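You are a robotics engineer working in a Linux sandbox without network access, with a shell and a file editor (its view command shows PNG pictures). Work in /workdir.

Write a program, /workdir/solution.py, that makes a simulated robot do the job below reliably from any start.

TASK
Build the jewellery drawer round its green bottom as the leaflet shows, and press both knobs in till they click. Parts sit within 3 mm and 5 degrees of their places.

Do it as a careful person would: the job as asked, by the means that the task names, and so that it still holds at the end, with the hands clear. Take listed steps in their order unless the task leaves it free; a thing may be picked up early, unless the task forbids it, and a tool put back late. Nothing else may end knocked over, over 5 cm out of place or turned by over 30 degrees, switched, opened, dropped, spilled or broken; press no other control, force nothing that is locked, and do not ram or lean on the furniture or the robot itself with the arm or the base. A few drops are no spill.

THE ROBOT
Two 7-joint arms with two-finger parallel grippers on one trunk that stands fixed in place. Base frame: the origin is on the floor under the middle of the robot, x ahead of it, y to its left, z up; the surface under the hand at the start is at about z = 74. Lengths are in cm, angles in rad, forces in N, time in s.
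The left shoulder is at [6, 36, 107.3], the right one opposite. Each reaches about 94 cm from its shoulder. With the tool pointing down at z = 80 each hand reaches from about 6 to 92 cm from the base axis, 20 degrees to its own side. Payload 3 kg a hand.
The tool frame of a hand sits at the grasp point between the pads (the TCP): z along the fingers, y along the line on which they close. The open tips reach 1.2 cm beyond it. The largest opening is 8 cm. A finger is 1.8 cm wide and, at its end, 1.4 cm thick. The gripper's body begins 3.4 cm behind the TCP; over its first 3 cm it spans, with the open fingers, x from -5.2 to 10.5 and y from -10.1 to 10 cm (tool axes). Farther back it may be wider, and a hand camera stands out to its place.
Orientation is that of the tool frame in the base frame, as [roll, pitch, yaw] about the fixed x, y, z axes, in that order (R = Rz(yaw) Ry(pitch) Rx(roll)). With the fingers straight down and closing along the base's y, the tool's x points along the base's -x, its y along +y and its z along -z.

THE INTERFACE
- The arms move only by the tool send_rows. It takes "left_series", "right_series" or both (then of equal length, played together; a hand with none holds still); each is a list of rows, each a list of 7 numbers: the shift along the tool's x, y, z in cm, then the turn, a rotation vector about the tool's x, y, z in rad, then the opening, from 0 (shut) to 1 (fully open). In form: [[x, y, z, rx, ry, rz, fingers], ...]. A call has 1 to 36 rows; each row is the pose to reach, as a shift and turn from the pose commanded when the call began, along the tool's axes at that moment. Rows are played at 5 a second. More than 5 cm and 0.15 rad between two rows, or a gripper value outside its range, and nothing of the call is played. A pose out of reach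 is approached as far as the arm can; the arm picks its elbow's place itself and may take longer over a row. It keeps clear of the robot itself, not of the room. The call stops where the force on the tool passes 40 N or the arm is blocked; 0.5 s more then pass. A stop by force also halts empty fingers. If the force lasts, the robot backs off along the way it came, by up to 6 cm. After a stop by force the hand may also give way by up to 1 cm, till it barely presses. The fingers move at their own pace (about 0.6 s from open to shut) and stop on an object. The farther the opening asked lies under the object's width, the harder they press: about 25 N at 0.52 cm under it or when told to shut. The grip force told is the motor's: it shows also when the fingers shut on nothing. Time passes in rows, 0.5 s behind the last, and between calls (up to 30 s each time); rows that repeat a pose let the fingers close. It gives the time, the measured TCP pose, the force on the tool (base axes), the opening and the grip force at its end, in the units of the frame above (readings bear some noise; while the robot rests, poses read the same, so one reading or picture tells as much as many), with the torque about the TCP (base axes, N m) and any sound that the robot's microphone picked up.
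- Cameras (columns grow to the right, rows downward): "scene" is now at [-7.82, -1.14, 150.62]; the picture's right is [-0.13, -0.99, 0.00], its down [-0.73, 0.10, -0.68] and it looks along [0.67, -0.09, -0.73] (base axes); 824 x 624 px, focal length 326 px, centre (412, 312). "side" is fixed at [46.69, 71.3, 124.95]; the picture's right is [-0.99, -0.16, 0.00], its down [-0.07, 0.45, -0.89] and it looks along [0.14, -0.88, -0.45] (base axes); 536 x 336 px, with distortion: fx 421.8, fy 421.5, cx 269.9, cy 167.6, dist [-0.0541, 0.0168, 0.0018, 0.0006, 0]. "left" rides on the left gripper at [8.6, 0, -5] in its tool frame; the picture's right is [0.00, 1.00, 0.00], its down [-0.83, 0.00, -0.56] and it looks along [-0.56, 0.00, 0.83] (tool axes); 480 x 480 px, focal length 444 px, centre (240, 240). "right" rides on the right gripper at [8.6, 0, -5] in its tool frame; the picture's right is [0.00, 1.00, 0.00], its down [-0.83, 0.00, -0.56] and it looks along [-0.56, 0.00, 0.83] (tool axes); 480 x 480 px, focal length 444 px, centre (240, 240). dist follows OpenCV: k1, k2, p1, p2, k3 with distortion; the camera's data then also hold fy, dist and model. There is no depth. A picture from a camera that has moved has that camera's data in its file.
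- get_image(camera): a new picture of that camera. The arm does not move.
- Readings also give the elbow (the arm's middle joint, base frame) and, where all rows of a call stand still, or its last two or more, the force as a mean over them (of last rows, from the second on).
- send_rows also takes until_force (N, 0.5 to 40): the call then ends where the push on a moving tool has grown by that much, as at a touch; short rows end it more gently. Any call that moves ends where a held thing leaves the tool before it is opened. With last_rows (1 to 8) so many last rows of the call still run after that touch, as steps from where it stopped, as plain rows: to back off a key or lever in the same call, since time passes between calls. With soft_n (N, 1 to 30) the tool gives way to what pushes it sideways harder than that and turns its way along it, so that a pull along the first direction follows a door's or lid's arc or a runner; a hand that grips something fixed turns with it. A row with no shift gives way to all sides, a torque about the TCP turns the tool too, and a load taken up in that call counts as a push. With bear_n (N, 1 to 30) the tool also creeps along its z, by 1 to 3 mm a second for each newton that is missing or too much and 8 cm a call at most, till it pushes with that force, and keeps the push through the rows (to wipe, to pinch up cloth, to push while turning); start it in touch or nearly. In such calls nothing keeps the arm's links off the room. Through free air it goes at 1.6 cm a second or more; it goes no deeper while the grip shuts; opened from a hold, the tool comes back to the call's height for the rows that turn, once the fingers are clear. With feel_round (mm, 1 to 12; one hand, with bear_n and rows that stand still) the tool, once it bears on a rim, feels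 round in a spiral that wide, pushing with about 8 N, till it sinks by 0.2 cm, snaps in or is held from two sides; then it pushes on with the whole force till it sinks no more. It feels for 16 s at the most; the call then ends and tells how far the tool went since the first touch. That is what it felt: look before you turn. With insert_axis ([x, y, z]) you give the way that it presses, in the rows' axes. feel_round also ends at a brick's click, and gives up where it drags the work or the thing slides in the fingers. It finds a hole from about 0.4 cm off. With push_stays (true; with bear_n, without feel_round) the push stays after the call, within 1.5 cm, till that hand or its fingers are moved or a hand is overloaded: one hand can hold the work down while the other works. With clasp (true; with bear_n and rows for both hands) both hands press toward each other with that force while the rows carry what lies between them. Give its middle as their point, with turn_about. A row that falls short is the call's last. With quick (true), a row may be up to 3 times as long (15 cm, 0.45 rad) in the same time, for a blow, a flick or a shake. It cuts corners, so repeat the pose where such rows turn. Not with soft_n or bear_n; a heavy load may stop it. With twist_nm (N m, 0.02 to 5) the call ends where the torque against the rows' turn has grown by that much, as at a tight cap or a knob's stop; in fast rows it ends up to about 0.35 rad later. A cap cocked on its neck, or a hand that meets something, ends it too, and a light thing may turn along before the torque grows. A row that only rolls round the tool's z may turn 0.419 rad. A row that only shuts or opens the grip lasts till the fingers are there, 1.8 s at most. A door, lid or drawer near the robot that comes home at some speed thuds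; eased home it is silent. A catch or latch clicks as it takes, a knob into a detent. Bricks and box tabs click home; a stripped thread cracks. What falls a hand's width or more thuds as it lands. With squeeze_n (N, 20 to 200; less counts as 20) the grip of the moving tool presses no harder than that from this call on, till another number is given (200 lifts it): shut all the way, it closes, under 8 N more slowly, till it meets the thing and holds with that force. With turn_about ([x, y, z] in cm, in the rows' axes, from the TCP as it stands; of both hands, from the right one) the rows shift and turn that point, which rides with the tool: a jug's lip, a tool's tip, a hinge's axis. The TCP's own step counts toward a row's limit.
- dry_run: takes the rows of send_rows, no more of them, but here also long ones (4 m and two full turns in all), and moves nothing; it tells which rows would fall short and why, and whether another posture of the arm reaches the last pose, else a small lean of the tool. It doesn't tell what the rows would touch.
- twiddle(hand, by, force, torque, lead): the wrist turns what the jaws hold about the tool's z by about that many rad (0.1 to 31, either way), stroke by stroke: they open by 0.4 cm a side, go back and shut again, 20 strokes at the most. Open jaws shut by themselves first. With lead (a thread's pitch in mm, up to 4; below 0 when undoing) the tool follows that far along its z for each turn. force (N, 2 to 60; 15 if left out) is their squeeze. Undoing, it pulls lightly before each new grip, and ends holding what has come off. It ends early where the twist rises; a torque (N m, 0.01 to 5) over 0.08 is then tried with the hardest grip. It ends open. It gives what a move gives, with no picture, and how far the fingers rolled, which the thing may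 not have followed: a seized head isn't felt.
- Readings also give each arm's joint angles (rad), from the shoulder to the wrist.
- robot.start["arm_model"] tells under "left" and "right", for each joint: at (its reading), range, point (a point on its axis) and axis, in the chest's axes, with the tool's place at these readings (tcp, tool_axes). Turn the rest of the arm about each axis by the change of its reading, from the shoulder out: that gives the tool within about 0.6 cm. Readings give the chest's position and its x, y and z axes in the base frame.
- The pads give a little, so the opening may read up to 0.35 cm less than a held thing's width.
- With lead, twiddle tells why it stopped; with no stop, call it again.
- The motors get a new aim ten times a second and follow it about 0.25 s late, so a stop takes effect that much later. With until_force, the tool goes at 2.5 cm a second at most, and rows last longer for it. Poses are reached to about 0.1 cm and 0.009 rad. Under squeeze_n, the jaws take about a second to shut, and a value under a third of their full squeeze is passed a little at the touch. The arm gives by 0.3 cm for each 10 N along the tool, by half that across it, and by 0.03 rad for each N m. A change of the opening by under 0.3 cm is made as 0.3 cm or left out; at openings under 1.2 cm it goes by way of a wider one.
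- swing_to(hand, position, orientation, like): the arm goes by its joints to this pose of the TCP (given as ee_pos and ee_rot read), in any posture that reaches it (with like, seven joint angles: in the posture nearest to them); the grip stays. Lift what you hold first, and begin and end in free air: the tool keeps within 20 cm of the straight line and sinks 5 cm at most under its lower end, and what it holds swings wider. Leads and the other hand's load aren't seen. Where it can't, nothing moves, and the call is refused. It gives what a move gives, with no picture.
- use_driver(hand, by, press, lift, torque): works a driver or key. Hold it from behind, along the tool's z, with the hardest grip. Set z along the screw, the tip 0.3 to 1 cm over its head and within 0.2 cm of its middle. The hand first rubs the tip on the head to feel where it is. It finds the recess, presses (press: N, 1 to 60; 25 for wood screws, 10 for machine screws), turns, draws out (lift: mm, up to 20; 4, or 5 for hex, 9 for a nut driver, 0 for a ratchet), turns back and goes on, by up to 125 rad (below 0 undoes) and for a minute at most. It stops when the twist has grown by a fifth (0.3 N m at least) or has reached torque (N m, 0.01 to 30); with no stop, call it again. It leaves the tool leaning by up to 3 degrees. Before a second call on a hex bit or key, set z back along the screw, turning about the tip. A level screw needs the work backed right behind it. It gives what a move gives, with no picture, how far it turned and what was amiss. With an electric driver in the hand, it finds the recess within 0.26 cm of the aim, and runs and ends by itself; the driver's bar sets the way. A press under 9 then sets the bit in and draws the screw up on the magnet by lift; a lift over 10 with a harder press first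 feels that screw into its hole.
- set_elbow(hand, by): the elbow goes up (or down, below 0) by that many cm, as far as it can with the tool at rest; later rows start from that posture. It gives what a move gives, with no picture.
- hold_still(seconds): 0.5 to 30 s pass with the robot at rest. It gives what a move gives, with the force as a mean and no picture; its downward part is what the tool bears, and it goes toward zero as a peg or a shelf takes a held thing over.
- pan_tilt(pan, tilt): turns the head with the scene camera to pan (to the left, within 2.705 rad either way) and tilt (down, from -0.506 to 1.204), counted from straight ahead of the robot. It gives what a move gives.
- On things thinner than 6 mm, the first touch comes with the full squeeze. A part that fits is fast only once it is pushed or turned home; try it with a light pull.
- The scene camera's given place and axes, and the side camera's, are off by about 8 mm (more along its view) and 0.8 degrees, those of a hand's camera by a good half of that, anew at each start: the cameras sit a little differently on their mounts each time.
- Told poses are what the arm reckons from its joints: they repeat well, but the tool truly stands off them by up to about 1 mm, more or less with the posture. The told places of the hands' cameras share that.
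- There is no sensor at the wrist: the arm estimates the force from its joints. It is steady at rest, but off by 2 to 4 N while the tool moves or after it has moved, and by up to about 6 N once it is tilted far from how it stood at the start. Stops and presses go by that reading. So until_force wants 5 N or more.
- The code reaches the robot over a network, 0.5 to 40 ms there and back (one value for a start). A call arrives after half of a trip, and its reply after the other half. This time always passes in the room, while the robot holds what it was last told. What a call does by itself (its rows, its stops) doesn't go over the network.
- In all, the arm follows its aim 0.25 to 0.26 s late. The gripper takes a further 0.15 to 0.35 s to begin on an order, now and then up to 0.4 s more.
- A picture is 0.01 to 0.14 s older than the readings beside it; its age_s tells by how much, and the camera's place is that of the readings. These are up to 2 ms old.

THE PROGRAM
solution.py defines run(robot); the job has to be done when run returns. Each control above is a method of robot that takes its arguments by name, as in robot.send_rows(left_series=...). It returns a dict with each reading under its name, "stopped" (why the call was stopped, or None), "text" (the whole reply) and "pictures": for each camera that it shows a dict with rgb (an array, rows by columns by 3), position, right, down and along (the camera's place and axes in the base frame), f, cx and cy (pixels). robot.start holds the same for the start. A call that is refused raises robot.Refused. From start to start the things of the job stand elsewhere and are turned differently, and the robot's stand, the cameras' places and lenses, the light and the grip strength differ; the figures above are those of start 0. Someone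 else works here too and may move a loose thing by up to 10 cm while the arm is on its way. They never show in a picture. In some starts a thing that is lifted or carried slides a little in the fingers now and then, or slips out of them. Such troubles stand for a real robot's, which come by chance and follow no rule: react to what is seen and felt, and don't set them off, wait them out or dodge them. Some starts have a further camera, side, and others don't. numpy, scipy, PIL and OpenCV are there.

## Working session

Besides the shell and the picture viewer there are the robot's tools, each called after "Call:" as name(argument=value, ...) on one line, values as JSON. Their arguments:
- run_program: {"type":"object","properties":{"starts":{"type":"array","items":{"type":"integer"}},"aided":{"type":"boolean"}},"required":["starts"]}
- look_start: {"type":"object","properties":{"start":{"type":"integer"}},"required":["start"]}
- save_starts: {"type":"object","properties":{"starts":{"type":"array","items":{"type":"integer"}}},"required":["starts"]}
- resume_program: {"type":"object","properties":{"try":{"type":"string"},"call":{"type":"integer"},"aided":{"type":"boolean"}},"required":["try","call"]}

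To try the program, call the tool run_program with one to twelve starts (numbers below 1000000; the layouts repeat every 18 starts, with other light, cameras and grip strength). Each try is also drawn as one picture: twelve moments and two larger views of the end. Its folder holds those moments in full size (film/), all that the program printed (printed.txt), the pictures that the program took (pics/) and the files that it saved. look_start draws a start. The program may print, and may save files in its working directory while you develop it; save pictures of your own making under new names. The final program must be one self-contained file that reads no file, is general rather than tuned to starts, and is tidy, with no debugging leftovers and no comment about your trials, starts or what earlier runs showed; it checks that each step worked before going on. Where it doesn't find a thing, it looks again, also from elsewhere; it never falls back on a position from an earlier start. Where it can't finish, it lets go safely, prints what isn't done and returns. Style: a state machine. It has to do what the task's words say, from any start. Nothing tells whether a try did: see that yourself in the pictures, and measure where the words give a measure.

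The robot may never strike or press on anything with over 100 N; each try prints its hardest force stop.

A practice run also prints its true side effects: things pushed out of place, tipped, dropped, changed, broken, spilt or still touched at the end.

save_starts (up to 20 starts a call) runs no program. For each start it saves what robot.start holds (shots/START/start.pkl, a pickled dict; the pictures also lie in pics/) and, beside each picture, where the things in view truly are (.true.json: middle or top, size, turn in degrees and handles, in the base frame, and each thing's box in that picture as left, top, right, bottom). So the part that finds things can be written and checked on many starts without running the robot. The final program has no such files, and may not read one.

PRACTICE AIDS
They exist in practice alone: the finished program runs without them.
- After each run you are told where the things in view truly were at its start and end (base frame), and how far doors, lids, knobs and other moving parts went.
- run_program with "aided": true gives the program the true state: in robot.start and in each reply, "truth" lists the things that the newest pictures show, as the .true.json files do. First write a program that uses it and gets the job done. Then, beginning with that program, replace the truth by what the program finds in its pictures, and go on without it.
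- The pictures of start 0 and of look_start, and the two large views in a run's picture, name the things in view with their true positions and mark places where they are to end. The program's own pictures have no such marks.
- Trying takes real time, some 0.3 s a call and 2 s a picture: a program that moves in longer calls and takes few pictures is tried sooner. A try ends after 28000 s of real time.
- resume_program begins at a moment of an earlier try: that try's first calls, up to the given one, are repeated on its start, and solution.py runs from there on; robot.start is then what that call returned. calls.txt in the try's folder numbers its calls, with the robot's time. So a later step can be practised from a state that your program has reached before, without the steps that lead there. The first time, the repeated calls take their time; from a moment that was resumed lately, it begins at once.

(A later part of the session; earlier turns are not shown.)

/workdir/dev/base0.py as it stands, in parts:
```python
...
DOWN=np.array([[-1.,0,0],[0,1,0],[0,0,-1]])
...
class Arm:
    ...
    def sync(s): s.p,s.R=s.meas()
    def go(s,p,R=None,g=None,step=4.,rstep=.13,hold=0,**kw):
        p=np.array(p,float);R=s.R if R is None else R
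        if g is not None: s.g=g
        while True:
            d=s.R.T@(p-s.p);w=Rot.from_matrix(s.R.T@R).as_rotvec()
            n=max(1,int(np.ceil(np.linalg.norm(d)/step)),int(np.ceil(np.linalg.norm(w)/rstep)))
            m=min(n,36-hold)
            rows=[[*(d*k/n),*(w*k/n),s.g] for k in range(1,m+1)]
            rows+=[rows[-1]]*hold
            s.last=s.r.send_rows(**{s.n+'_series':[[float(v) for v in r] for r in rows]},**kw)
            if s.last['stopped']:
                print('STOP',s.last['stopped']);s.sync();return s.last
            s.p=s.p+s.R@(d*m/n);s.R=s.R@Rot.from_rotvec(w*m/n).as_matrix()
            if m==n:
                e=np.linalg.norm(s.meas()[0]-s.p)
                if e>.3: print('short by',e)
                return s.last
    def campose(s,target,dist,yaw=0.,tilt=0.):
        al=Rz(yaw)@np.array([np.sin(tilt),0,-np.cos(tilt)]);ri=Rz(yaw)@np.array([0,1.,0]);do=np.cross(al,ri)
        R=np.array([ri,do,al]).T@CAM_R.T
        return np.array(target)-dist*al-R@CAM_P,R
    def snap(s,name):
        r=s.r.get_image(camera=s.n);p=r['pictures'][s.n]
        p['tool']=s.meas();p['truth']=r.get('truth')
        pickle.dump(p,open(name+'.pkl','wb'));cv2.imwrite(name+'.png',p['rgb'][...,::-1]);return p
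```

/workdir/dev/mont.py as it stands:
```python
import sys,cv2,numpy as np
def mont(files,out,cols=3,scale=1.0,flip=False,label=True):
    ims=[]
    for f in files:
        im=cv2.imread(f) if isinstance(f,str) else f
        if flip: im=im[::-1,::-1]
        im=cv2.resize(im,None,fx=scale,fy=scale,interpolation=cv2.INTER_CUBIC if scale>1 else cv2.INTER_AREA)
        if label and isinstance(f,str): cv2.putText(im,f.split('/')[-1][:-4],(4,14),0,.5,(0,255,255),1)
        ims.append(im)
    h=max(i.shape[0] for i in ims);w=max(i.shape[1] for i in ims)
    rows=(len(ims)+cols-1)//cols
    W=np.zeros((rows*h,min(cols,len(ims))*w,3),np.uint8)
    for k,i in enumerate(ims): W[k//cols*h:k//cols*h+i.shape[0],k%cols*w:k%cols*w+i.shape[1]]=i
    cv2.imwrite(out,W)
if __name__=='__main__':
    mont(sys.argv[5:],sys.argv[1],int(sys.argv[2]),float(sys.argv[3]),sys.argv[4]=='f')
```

View /workdir/tmp/a.png

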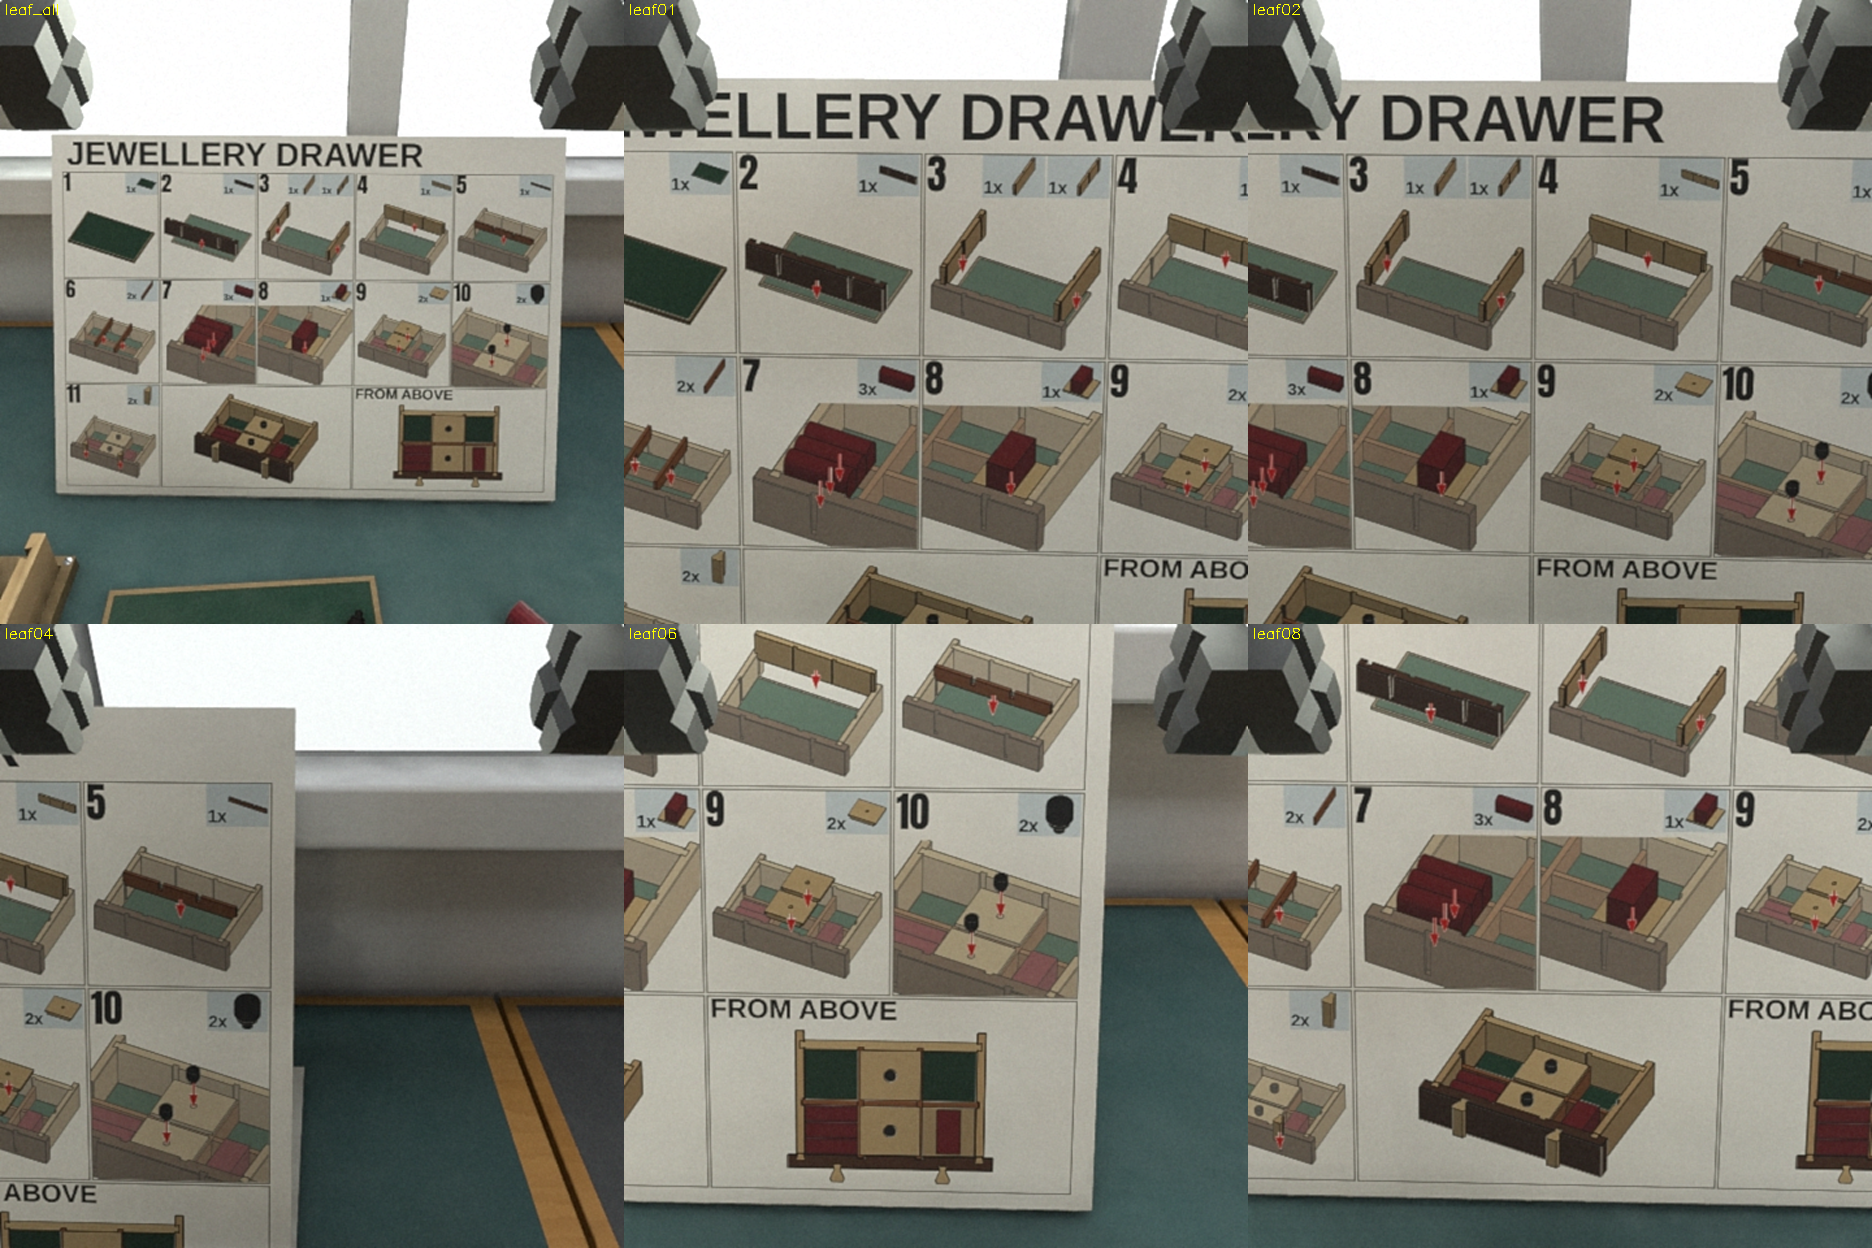

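```bash
cd /workdir; python3 - <<'EOF'
s=open('dev/base0.py').read()
s=s.replace("if e>.3: print('short by',e)","if e>.5: print('short by',e,s.last['text'][-300:]);s.sync()")
open('dev/base0.py','w').write(s)
EOF
cat > dev/ex2.py <<'EOF'
def run(robot):
    L=Arm(robot,'left');R=Arm(robot,'right')
    L.go([45,45,110]);R.go([55,-35,110])
    def leaf(A,t,y,name,d=14):
        p,Q=A.campose([83.5+14.8*t,y,74.5+26*t],d,0,.95);A.go(p,Q);A.snap(name)
    def view(A,tg,d,yaw,tilt,name):
        p,Q=A.campose(tg,d,yaw,tilt)
        if p[2]<82: print('low',name,p);return
        A.go([A.p[0],A.p[1],max(A.p[2],88)]);A.go([p[0],p[1],max(p[2],88)],Q);A.go(p,Q,hold=1);A.snap(name)
    leaf(R,.47,-24,'l10');leaf(R,.47,-16,'l9');leaf(R,.47,-8.5,'l8');leaf(R,.18,-21,'labove');leaf(R,.18,-4,'lfinal',15)
    R.go([60,-21,105],DOWN)
    view(R,[69.8,-24.5,75],14,0,0,'roll_top');view(R,[69.8,-24.5,75],17,np.radians(39),.8,'roll_end');view(R,[69.8,-24.5,75],17,np.radians(-51),.8,'roll_side')
    view(R,[54.7,-39.1,75],15,np.radians(-39),0,'pil_top');view(R,[54.7,-39.1,75],18,np.radians(-39),.8,'pil_a');view(R,[54.7,-39.1,75],18,np.radians(51),.8,'pil_b')
    view(R,[51.9,-25.2,75],14,np.radians(-18),0,'cov_top');view(R,[51.9,-25.2,75],17,np.radians(-18),.9,'cov_a');view(R,[51.9,-25.2,75],17,np.radians(72),.9,'cov_b')
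    view(R,[62,-36,75],14,0,0,'jig_top');view(R,[62,-36,75],17,0,.8,'jig_a')
    view(R,[44.5,-20.5,75],14,0,0,'knob_top');view(R,[44.5,-20.5,75],17,0,.8,'knob_a');view(R,[44.5,-20.5,75],17,1.5,.8,'knob_b')
    view(R,[52.5,-14,79],11,0,0,'face_top0');view(R,[52.5,-5.4,79],11,0,0,'face_top1');view(R,[52.5,3,79],11,0,0,'face_top2')
    view(R,[46.2,-15,79],11,0,0,'end_top0');view(R,[46.2,-7,79],11,0,0,'end_top1');view(R,[46.2,1,79],11,0,0,'end_top2')
    view(R,[49,-6,77],28,0,.7,'faceend_front');view(R,[52.5,-6,77],25,0,-.5,'faceend_back')
    view(R,[52.5,-13,77],15,0,-.5,'face_back0');view(R,[52.5,-13,77],17,0,.5,'face_front0');view(R,[46.2,-14,77],17,0,.8,'end_front0');view(R,[46.2,-14,77],15,0,-.4,'end_back0')
    view(R,[49,-16,77],18,1.5,.8,'faceend_side')
    view(R,[70,-11,74],16,0,0,'bot_top');view(R,[64,-11,74],18,0,.9,'bot_a')
    R.go([R.p[0],R.p[1],100]);R.go([45,-45,110],DOWN)
    L.go([60,20,110])
    leaf(L,.75,8,'l1');leaf(L,.75,0,'l2');leaf(L,.75,-8.5,'l3');leaf(L,.47,0,'l7');leaf(L,.47,8,'l6');leaf(L,.18,8,'l11')
    L.go([60,20,105],DOWN)
    view(L,[62,12.2,79],11,0,0,'side_top0');view(L,[68.3,12.2,79],11,0,0,'side_top1');view(L,[74.5,12.2,79],11,0,0,'side_top2')
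    view(L,[68.3,10,77],22,1.57,.7,'side_fromR');view(L,[68.3,14.5,77],22,-1.57,.7,'side_fromL');view(L,[62,12.2,77],18,0,.8,'side_front')
    view(L,[68.3,21,76.8],18,0,0,'sd_top');view(L,[68.3,23,76],20,-1.57,.9,'sd_fromL')
    view(L,[55.8,17.5,76.8],24,0,0,'ld_top');view(L,[55.8,22,76],18,0,.8,'ld_a')
    view(L,[50.6,13.6,78.2],11,0,0,'pull_top');view(L,[50.6,13.6,76],18,0,.9,'pull_a');view(L,[50.6,13.6,76],18,-1.3,.9,'pull_b')
    L.go([L.p[0],L.p[1],100])
EOF
cat dev/base0.py dev/ex2.py > solution.py
```

```text
(no output)
```

Call:
run_program(starts=[3], aided=true)

```text
start 3: the program ran to its end; ended at 138 s after 126 calls; force stops 0; side effects: none; picture: runs/004_start3/film.png
truly, at the start (base frame, cm): lined drawer bottom middle [68.6, -4.4, 74.2], turned -86.0 degrees; drawer face middle [52.5, -5.4, 76.5], turned -88.0 degrees; drawer end middle [46.2, -7.0, 76.8], turned -90.0 degrees; drawer side middle [68.3, 14.5, 76.8], turned -90.0 degrees; short divider middle [68.3, 23.0, 75.6], turned -90.0 degrees; drawer side middle [68.3, 10.0, 76.8], turned -90.0 degrees; short divider middle [68.3, 18.8, 75.6], turned -90.0 degrees; long divider middle [55.8, 17.5, 75.6], turned -90.0 degrees; ring roll middle [69.8, -24.5, 75.4], turned 39.0 degrees; ring roll middle [71.9, -37.9, 75.4], turned -56.0 degrees; ring roll middle [68.5, -31.2, 75.4], turned -21.0 degrees; watch pillow middle [54.7, -39.1, 75.8], turned 51.0 degrees; small cover middle [51.9, -25.2, 74.5], turned -18.0 degrees; drawer pull middle [51.2, 16.1, 76.1], turned 120.0 degrees; small cover middle [45.5, -37.1, 74.5], turned -100.0 degrees; drawer pull middle [50.0, 11.2, 76.1], turned -20.0 degrees
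truly, at the end (base frame, cm): lined drawer bottom middle [68.6, -4.4, 74.2], turned -86.0 degrees; drawer face middle [52.5, -5.4, 76.5], turned -88.0 degrees; drawer end middle [46.2, -7.0, 76.8], turned -90.0 degrees; drawer side middle [68.3, 14.5, 76.8], turned -90.0 degrees; short divider middle [68.3, 23.0, 75.6], turned -90.0 degrees; drawer side middle [68.3, 10.0, 76.8], turned -90.0 degrees; short divider middle [68.3, 18.8, 75.6], turned -90.0 degrees; long divider middle [55.8, 17.5, 75.6], turned -90.0 degrees; ring roll middle [69.8, -24.5, 75.4], turned 39.0 degrees; ring roll middle [71.9, -37.9, 75.4], turned -56.0 degrees; ring roll middle [68.5, -31.2, 75.4], turned -21.0 degrees; watch pillow middle [54.7, -39.1, 75.8], turned 51.0 degrees; small cover middle [51.9, -25.2, 74.5], turned -18.0 degrees; drawer pull middle [51.2, 16.1, 76.1], turned 120.0 degrees; small cover middle [45.5, -37.1, 74.5], turned -100.0 degrees; drawer pull middle [50.0, 11.2, 76.1], turned -20.0 degrees
.7404428801351175 ht_joint angles: [2.112, 0.635, -2.447, 2.456, 0.414, 1.232, -0.583]
right_elbow: [3.5, -21.6, 136.49]
left joints allow a turn about the tool's z of: [4.014, -1.745]
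chest position: [-0.03, 0.01, 107.31]
chest axes: [[1.0, 0.0, 0.0], [0.0, 1.0, 0.0], [0.0, 0.0, 1.0]]
head pan, tilt: [-0.089, 0.831]
short by 11.979758570673384 ht_joint angles: [2.112, 0.635, -2.447, 2.456, 0.414, 1.232, -0.583]
right_elbow: [3.5, -21.6, 136.49]
left joints allow a turn about the tool's z of: [4.014, -1.745]
chest position: [-0.03, 0.01, 107.31]
chest axes: [[1.0, 0.0, 0.0], [0.0, 1.0, 0.0], [0.0, 0.0, 1.0]]
head pan, tilt: [-0.089, 0.831]
short by 19.598194291745166 ht_joint angles: [2.112, 0.635, -2.447, 2.456, 0.414, 1.232, -0.583]
right_elbow: [3.5, -21.6, 136.49]
left joints allow a turn about the tool's z of: [4.014, -1.745]
chest position: [-0.03, 0.01, 107.31]
chest axes: [[1.0, 0.0, 0.0], [0.0, 1.0, 0.0], [0.0, 0.0, 1.0]]
head pan, tilt: [-0.089, 0.831]
short by 12.515778322053524 ht_joint angles: [2.112, 0.635, -2.445, 2.456, 0.414, 1.232, -0.583]
right_elbow: [3.5, -21.6, 136.49]
left joints allow a turn about the tool's z of: [4.014, -1.745]
chest position: [-0.03, 0.01, 107.31]
chest axes: [[1.0, 0.0, 0.0], [0.0, 1.0, 0.0], [0.0, 0.0, 1.0]]
head pan, tilt: [-0.089, 0.831]
short by 1.9938279570854638 ht_joint angles: [2.112, 0.635, -2.447, 2.456, 0.414, 1.232, -0.583]
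right_elbow: [3.5, -21.6, 136.49]
left joints allow a turn about the tool's z of: [4.014, -1.745]
chest position: [-0.03, 0.01, 107.31]
chest axes: [[1.0, 0.0, 0.0], [0.0, 1.0, 0.0], [0.0, 0.0, 1.0]]
head pan, tilt: [-0.089, 0.831]
low side_top0 [66.29797035 12.2        81.02852014]
low side_top1 [72.59797035 12.2        81.02852014]
low side_top2 [78.79797035 12.2        81.02852014]
short by 0.5904891492952549 int angles: [2.108, 0.637, -2.443, 2.456, 0.415, 1.232, -0.585]
right_elbow: [3.5, -21.5, 136.5]
left joints allow a turn about the tool's z of: [4.014, -1.92]
chest position: [-0.01, 0.01, 107.31]
chest axes: [[1.0, 0.0, -0.0002], [0.0, 1.0, 0.0], [0.0002, 0.0, 1.0]]
head pan, tilt: [-0.089, 0.831]
short by 0.8533904858155963 int angles: [2.108, 0.637, -2.443, 2.456, 0.415, 1.234, -0.585]
right_elbow: [3.5, -21.5, 136.5]
left joints allow a turn about the tool's z of: [4.014, -1.92]
chest position: [-0.02, 0.02, 107.31]
chest axes: [[1.0, 0.0, -0.0001], [0.0, 1.0, 0.0], [0.0001, 0.0, 1.0]]
head pan, tilt: [-0.089, 0.831]
low pull_top [54.89797035 13.6        80.22852014]
```

```bash
cd /workdir; grep -E "^(short|low|STOP)" runs/004_start3/printed.txt | cut -c1-60; ls runs/004_start3/*.png | xargs -n1 basename | tr '\n' ' '; python3 dev/mont.py tmp/a.png 3 1.3 f runs/004_start3/l{10,9,8,above,final,3}.png; python3 dev/mont.py tmp/b.png 4 1 f runs/004_start3/{roll*,pil*,cov*,jig*,knob_a}.png
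```

```text
short by 0.8311750172776136 as the arm can: row 2 (row 2: th
low roll_top [ 74.09797035 -24.5         80.02852014]
low pil_top [ 58.0401503  -41.80480038  81.02852014]
low cov_top [ 55.98761271 -26.52814588  80.02852014]
low jig_top [ 66.29797035 -36.          80.02852014]
low knob_top [ 48.79797035 -20.5         80.02852014]
low face_top0 [ 56.79797035 -14.          81.02852014]
low face_top1 [56.79797035 -5.4        81.02852014]
low face_top2 [56.79797035  3.         81.02852014]
low end_top0 [ 50.49797035 -15.          81.02852014]
low end_top1 [50.49797035 -7.         81.02852014]
low end_top2 [50.49797035  1.         81.02852014]
short by 3.1777509037868588 the arm can: row 9 (row 9: the a
short by 3.1573650396600965 s far as the arm can: row 1 (row
low face_back0 [ 59.16205035 -13.          80.2299674 ]
low end_back0 [ 52.50630916 -14.          80.87892626]
low bot_top [ 74.29797035 -11.          81.02852014]
short by 6.7404428801351175 ht_joint angles: [2.112, 0.635, 
short by 11.979758570673384 ht_joint angles: [2.112, 0.635, 
short by 19.598194291745166 ht_joint angles: [2.112, 0.635, 
short by 12.515778322053524 ht_joint angles: [2.112, 0.635, 
short by 1.9938279570854638 ht_joint angles: [2.112, 0.635, 
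low side_top0 [66.29797035 12.2        81.02852014]
low side_top1 [72.59797035 12.2        81.02852014]
low side_top2 [78.79797035 12.2        81.02852014]
short by 0.5904891492952549 int angles: [2.108, 0.637, -2.44
short by 0.8533904858155963 int angles: [2.108, 0.637, -2.44
low pull_top [54.89797035 13.6        80.22852014]
bot_a.png cov_a.png cov_b.png end_front0.png face_front0.png faceend_back.png faceend_front.png faceend_side.png film.png jig_a.png knob_a.png knob_b.png l1.png l10.png l11.png l2.png l3.png l6.png l7.png l8.png l9.png labove.png ld_a.png ld_top.png lfinal.png pil_a.png pil_b.png pull_a.png pull_b.png roll_end.png roll_side.png sd_fromL.png sd_top.png side_fromL.png side_fromR.png side_front.png 
```

View /workdir/tmp/a.png

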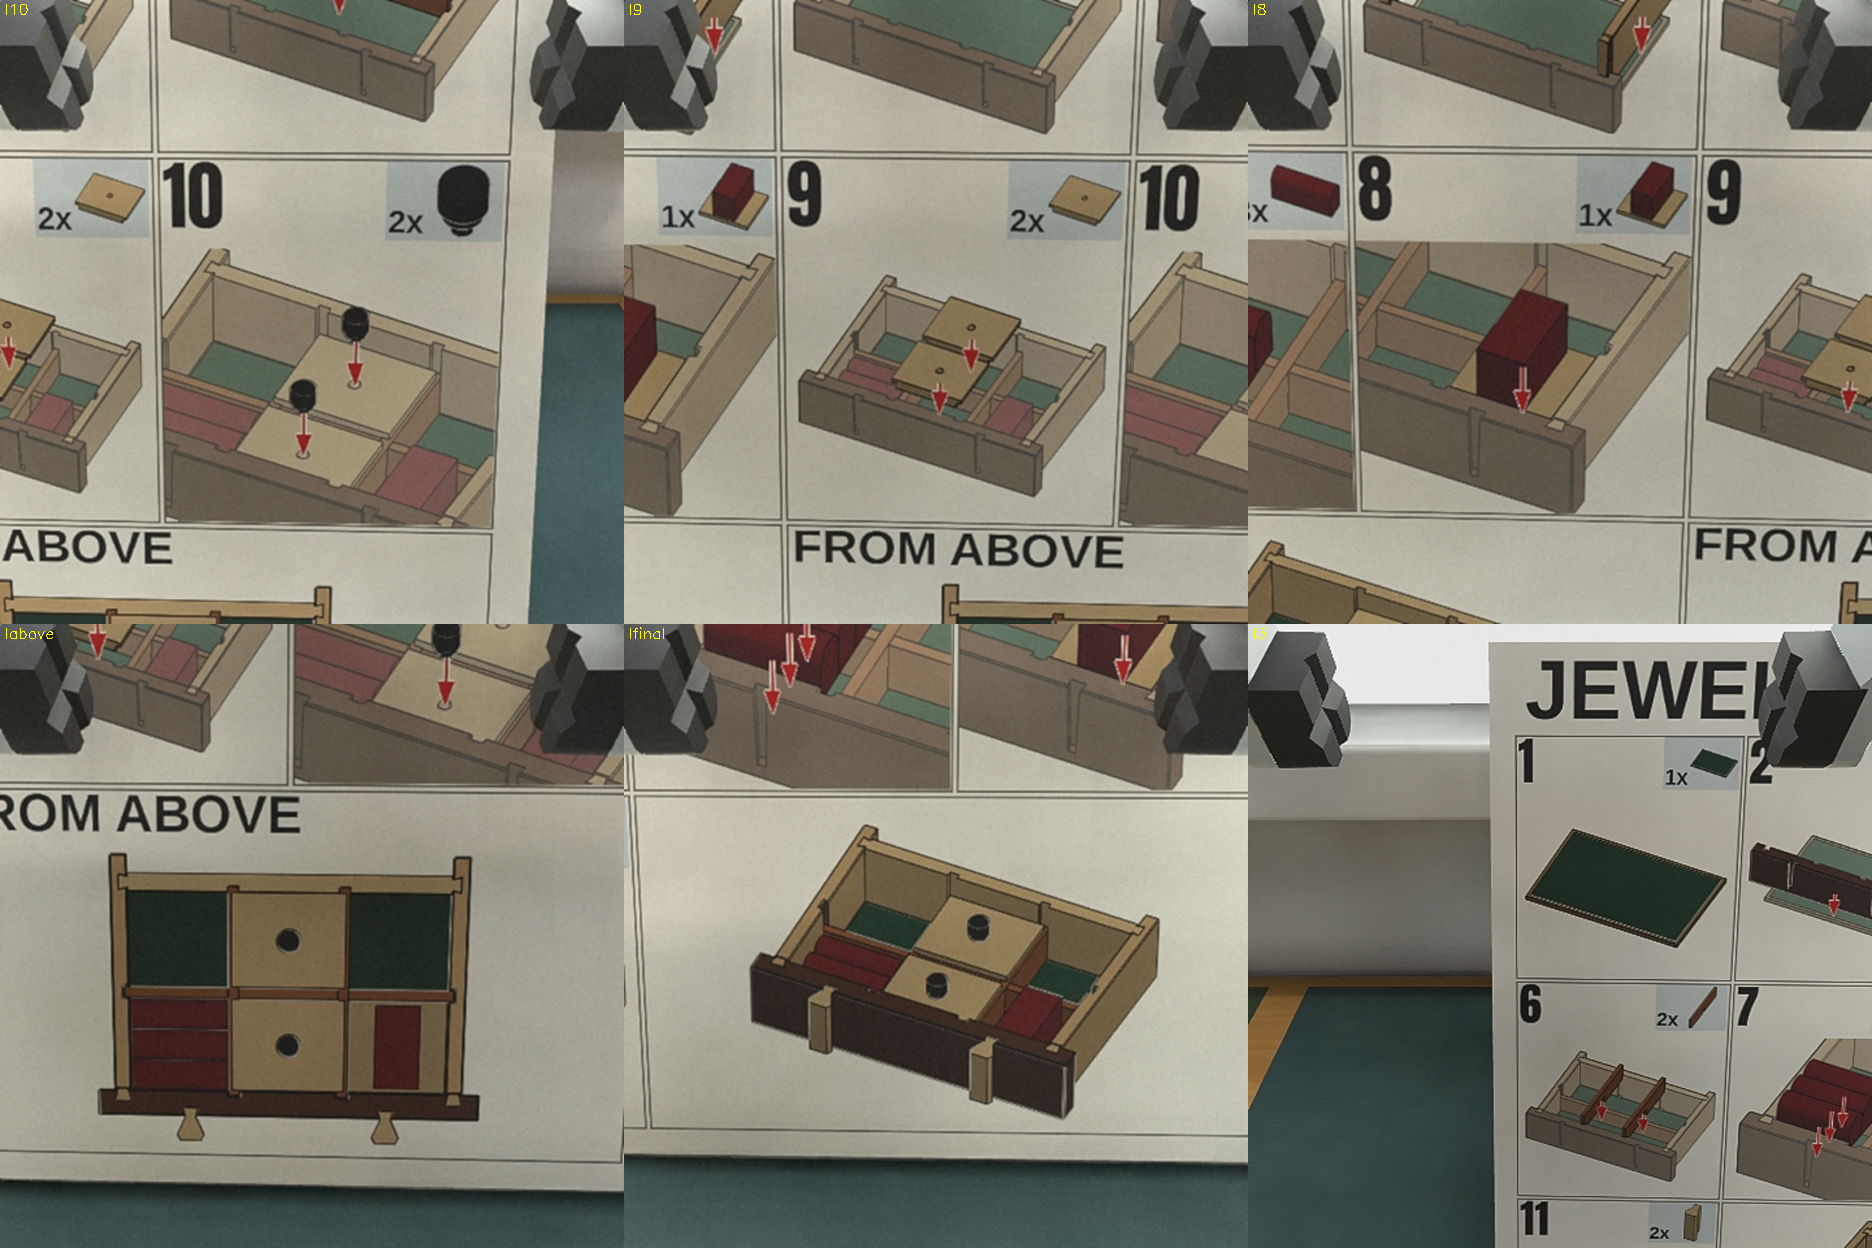

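View /workdir/tmp/b.png

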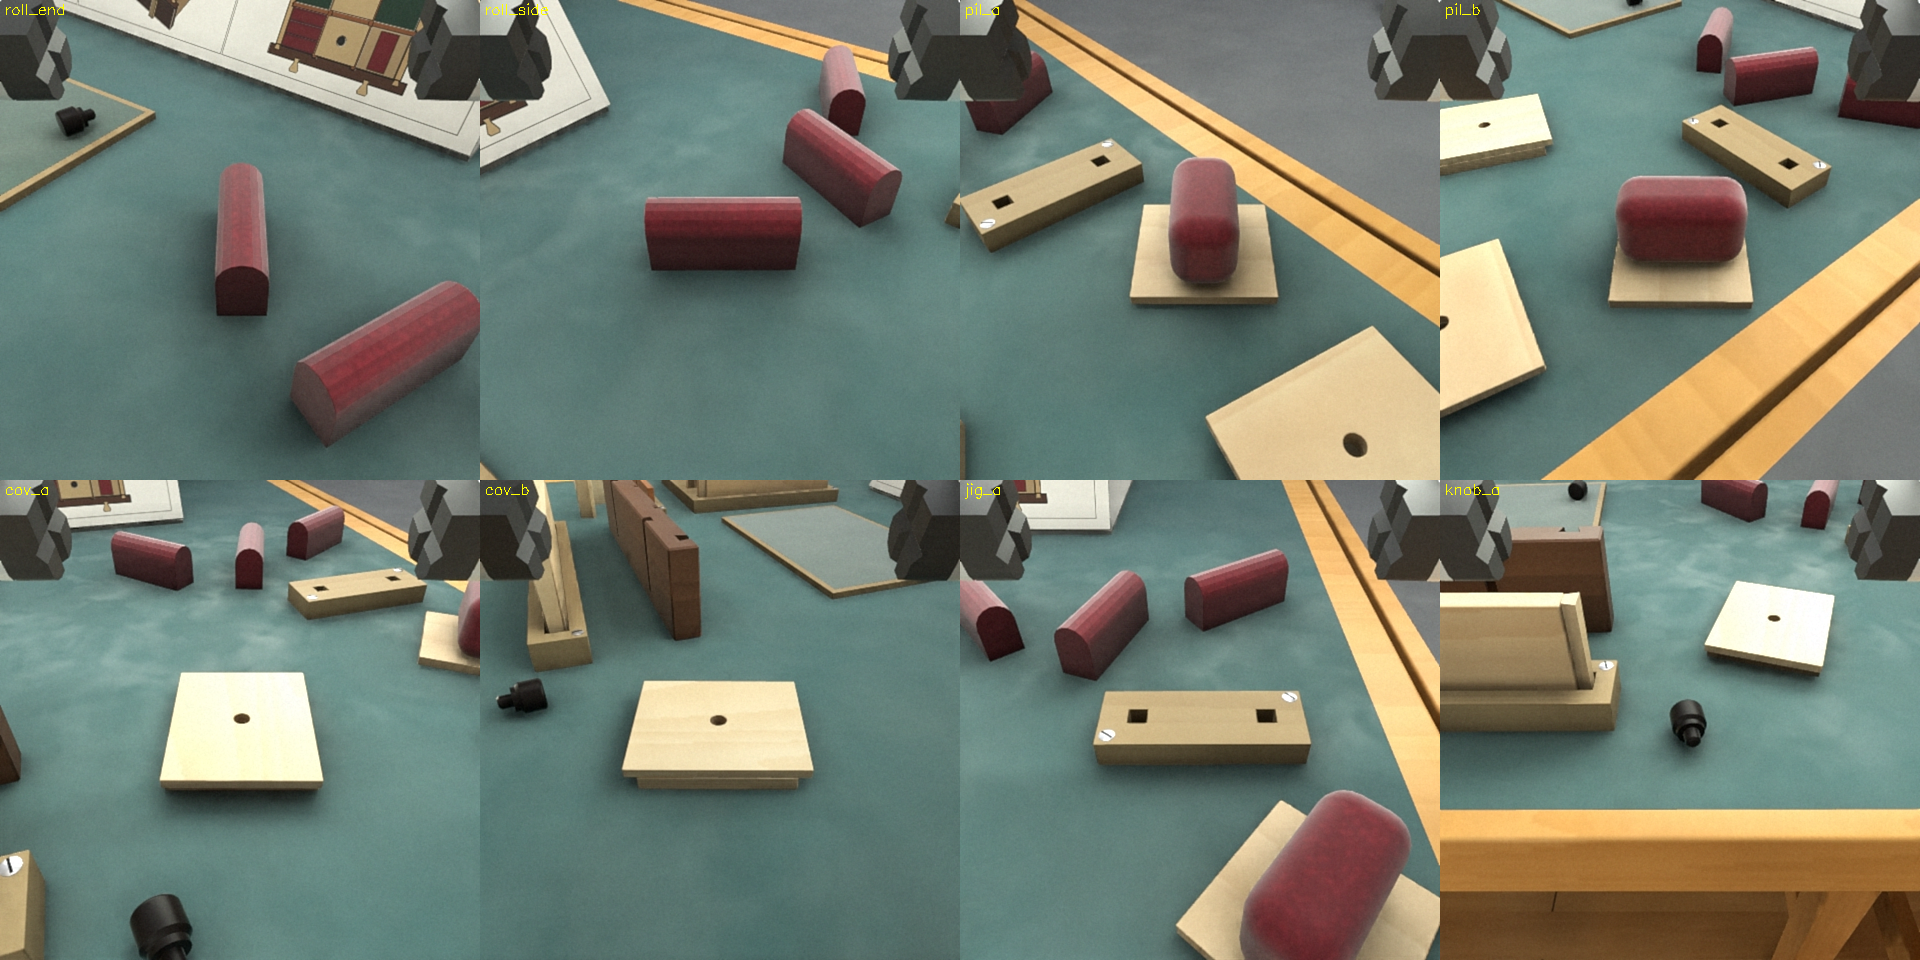

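```bash
cd /workdir; python3 dev/mont.py tmp/a.png 3 1.3 f runs/004_start3/{faceend_front,faceend_back,face_front0,end_front0,faceend_side,bot_a}.png; python3 dev/mont.py tmp/b.png 3 1.3 f runs/004_start3/{side_fromL,side_fromR,side_front,sd_fromL,ld_a,pull_a}.png
```

```text
(no output)
```

View /workdir/tmp/a.png

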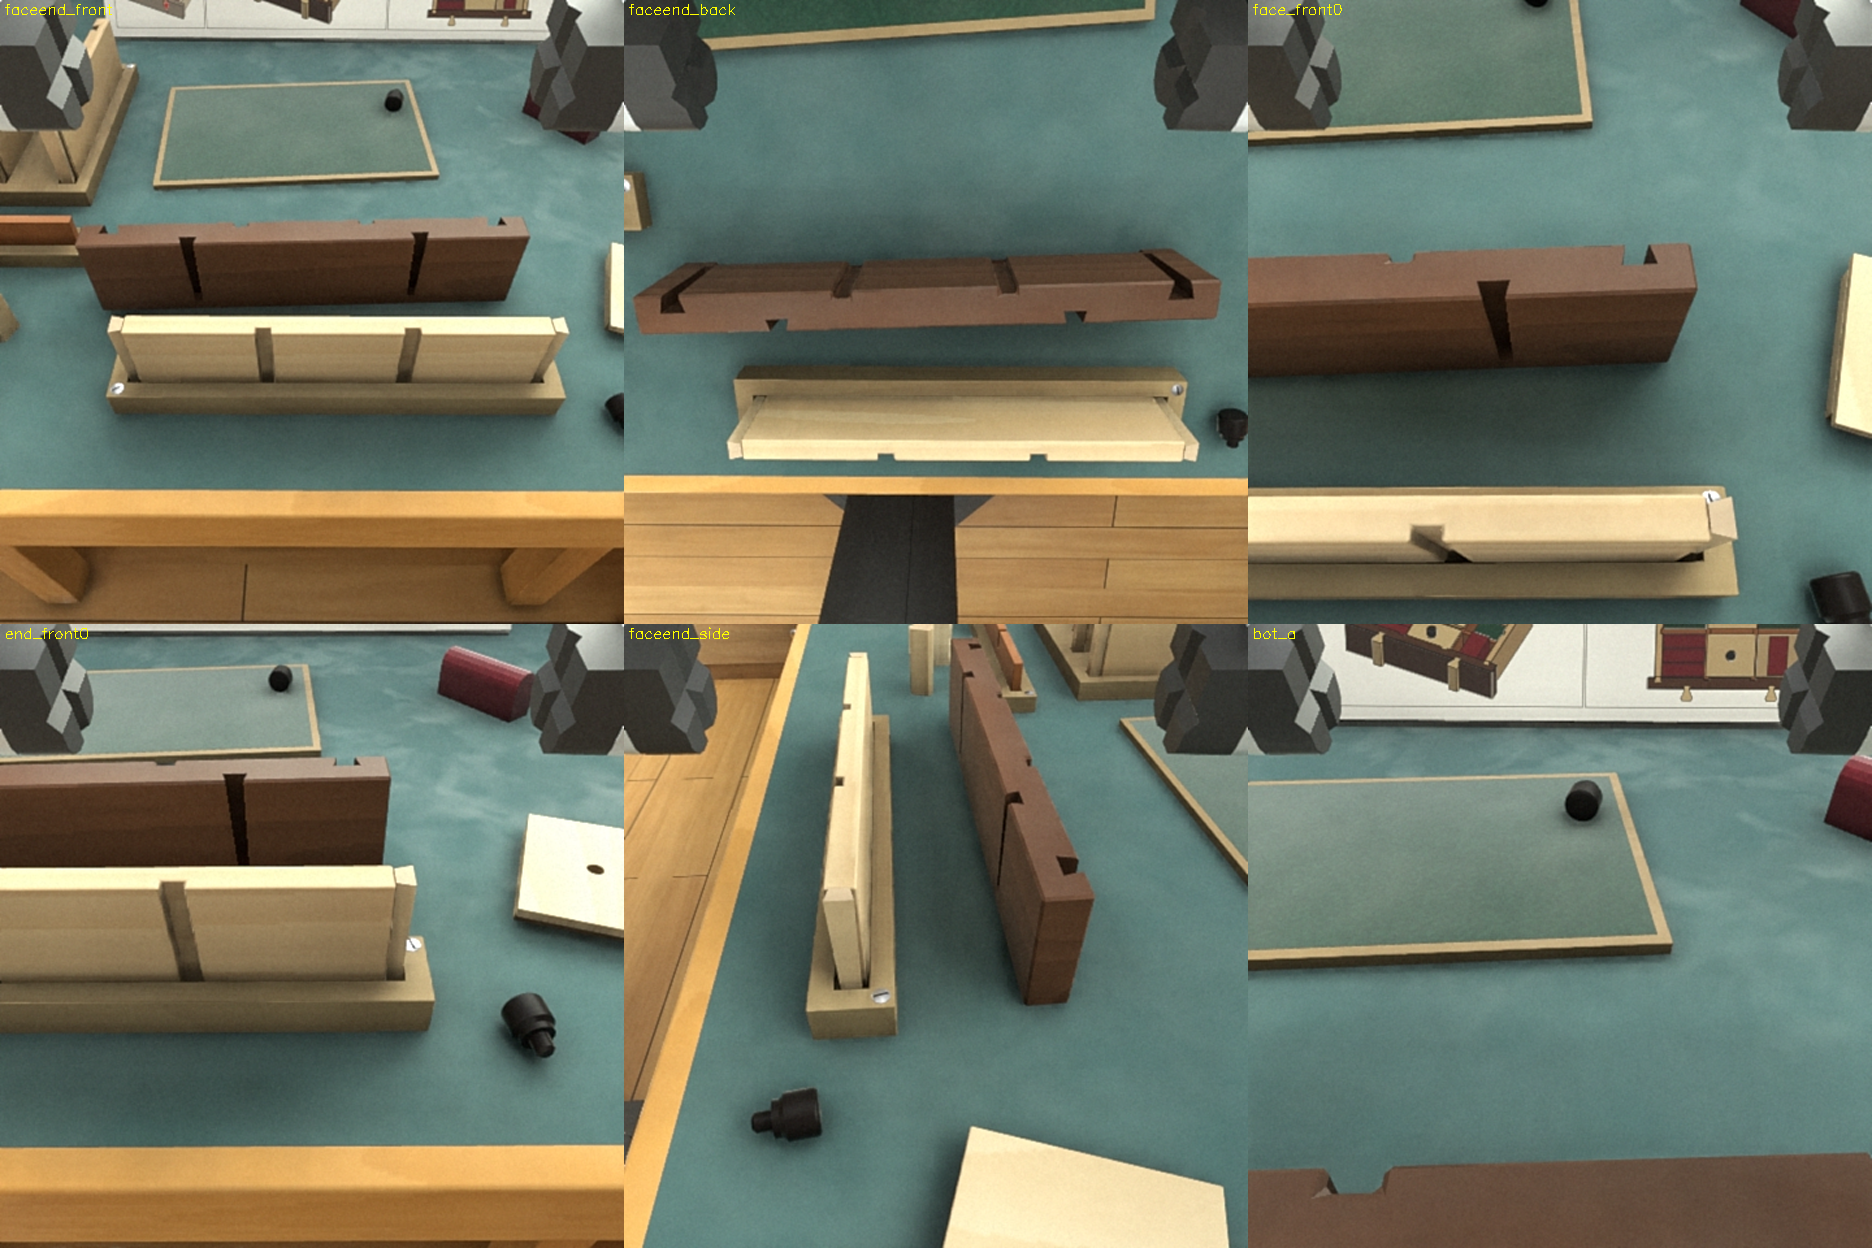

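View /workdir/tmp/b.png

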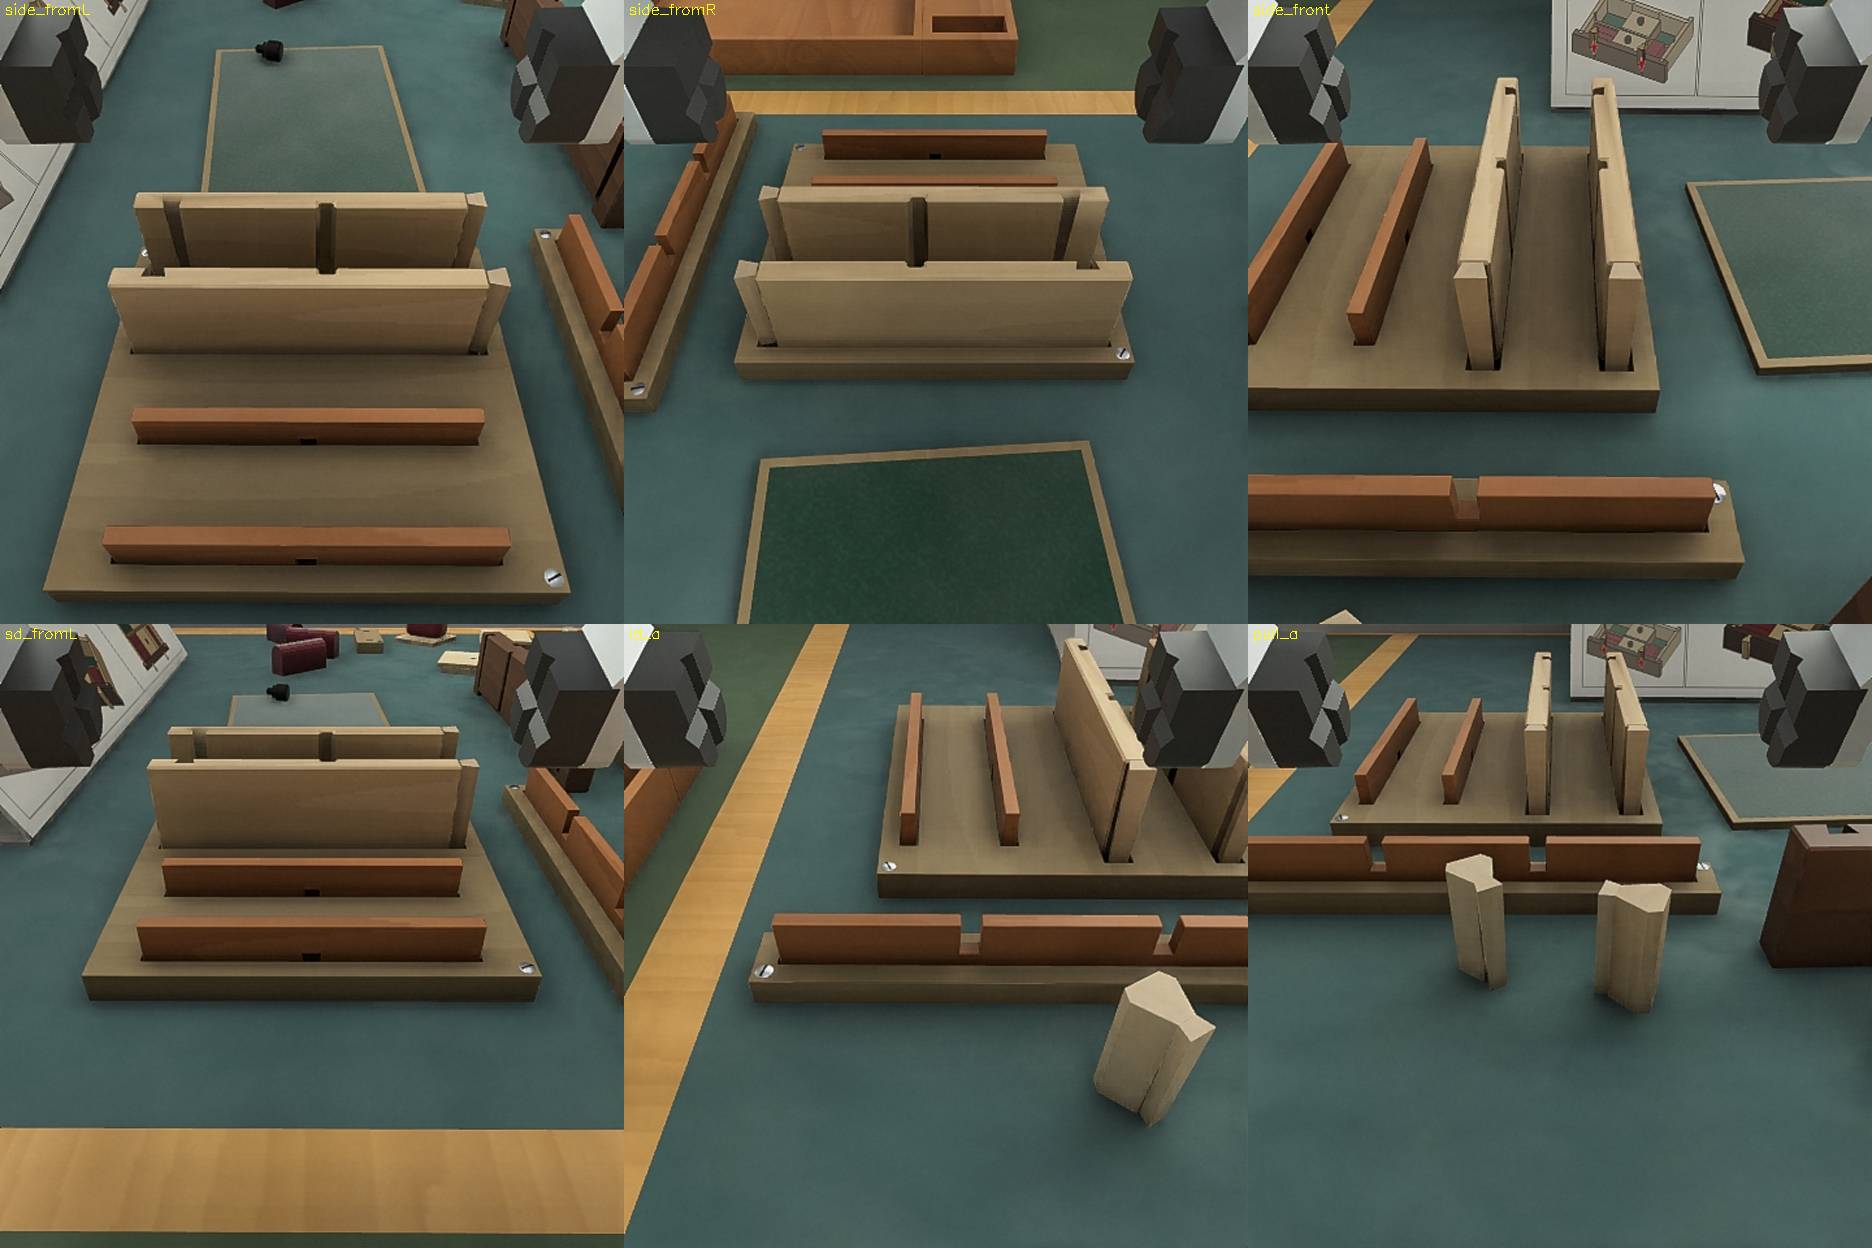

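```bash
cd /workdir; cat > dev/layouts.py <<'EOF'
import json,glob,numpy as np
def things(s):
    seen={}
    for f in glob.glob(f'/workdir/shots/{s}/pics/*.true.json'):
        for t in json.load(open(f))['things']:
            seen[(t['name'],tuple(t['centre']))]=t
    return [seen[k] for k in sorted(seen)]
if __name__=='__main__':
  for s in range(18):
    T=things(s)
    g=lambda n:[t for t in T if t['name']==n]
    e=g('drawer end')[0]['centre'];b=g('lined drawer bottom')[0];f=g('drawer face')[0]
    dl=lambda t:np.hypot(t['centre'][0]-6,t['centre'][1]-36);dr=lambda t:np.hypot(t['centre'][0]-6,t['centre'][1]+36)
    print(s,len(T),'end',e[:2],'bot',np.round(np.array(b['centre'][:2])-e[:2],1),b['yaw'],'L%.0f R%.0f'%(dl(b),dr(b)),'face',np.round(np.array(f['centre'][:2])-e[:2],1),f['yaw'],
      'sd L%.0f R%.0f'%(dl(g('short divider')[-1]),dr(g('short divider')[-1])),'maxR %.0f'%max(dr(t) for t in T if t['name'] in('ring roll','watch pillow','small cover')),'pull',[(round(dl(t)),round(dr(t))) for t in g('drawer pull')],{t['foot_top_z'][0] for t in T},{t['tilt'] for t in T})
EOF
python3 dev/layouts.py
```

```text
0 16 end [51.2, -12.0] bot [ 21.1 -10.3] -21.0 L88 R68 face [5.1 0.6] -96.0 sd L70 R86 maxR 88 pull [(57, 52), (54, 59)] {74.3, 74.0} {0}
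1 16 end [46.2, 8.0] bot [20.3 -2.6] -92.0 L68 R73 face [10.6 -3.2] -91.0 sd L62 R97 maxR 70 pull [(38, 85), (60, 80)] {74.3, 74.0} {0}
2 16 end [56.2, -2.0] bot [20.3  0.3] -92.0 L80 R78 face [4.7 2.2] -87.0 sd L73 R97 maxR 80 pull [(69, 52), (55, 70)] {74.3, 74.0} {0}
3 16 end [46.2, -7.0] bot [22.4  2.6] -86.0 L75 R70 face [6.3 1.6] -88.0 sd L64 R86 maxR 66 pull [(51, 65), (49, 69)] {74.3, 74.0} {0}
4 16 end [41.2, 3.0] bot [21.9  2. ] 91.0 L65 R70 face [ 4.9 10.1] -91.0 sd L57 R90 maxR 71 pull [(60, 57), (48, 82)] {74.3, 74.0} {0}
5 16 end [41.2, 3.0] bot [21.6 -2. ] -93.0 L67 R68 face [5.5 3. ] -84.0 sd L57 R90 maxR 67 pull [(41, 71), (65, 80)] {74.3, 74.0} {0}
6 16 end [51.2, -7.0] bot [15.7 -1.2] -80.0 L75 R67 face [4.8 4.9] -93.0 sd L69 R90 maxR 83 pull [(49, 62), (81, 84)] {74.3, 74.0} {0}
7 16 end [41.2, -12.0] bot [23.5  1.3] -84.0 L75 R64 face [6.4 0. ] -90.0 sd L60 R79 maxR 78 pull [(58, 83), (72, 91)] {74.3, 74.0} {0}
8 16 end [51.2, -2.0] bot [20.8  0.8] -114.0 L76 R75 face [ 8.1 -1.3] -90.0 sd L68 R93 maxR 81 pull [(50, 65), (56, 72)] {74.3, 74.0} {0}
9 16 end [36.2, -12.0] bot [18.8 -0.6] -97.0 L69 R54 face [6.4 3.6] -87.0 sd L55 R75 maxR 67 pull [(40, 56), (48, 75)] {74.3, 74.0} {0}
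10 16 end [46.2, 3.0] bot [25.4  3.4] 89.0 L72 R78 face [ 4.3 -4.4] -94.0 sd L62 R93 maxR 82 pull [(39, 78), (44, 72)] {74.3, 74.0} {0}
11 16 end [46.2, -2.0] bot [21.7 -0.1] -95.0 L73 R71 face [7.6 0. ] 100.0 sd L63 R89 maxR 73 pull [(42, 70), (44, 80)] {74.3, 74.0} {0}
12 16 end [46.2, 3.0] bot [22.9  3.1] -89.0 L70 R76 face [ 5.8 -2.6] -86.0 sd L62 R93 maxR 69 pull [(36, 77), (55, 71)] {74.3, 74.0} {0}
13 16 end [41.2, -7.0] bot [21.5 -8.2] -96.0 L76 R60 face [ 7.2 -4.7] -106.0 sd L59 R82 maxR 69 pull [(46, 62), (70, 73)] {74.3, 74.0} {0}
14 16 end [41.2, -2.0] bot [23.4 -2.6] -94.0 L71 R66 face [9.7 0.1] -93.0 sd L58 R86 maxR 77 pull [(45, 63), (41, 74)] {74.3, 74.0} {0}
15 16 end [46.2, -12.0] bot [19.6  1.9] -91.0 L76 R65 face [ 7.7 -1.3] -79.0 sd L65 R82 maxR 85 pull [(72, 41), (57, 58)] {74.3, 74.0} {0}
16 16 end [41.2, -7.0] bot [18.9 -3.1] -89.0 L71 R60 face [ 9.7 -1.9] -87.0 sd L59 R82 maxR 67 pull [(43, 60), (70, 74)] {74.3, 74.0} {0}
17 16 end [46.2, 3.0] bot [22.   1.7] 101.0 L70 R74 face [ 6.  -0.8] -94.0 sd L62 R93 maxR 76 pull [(51, 53), (41, 83)] {74.3, 74.0} {0}
```

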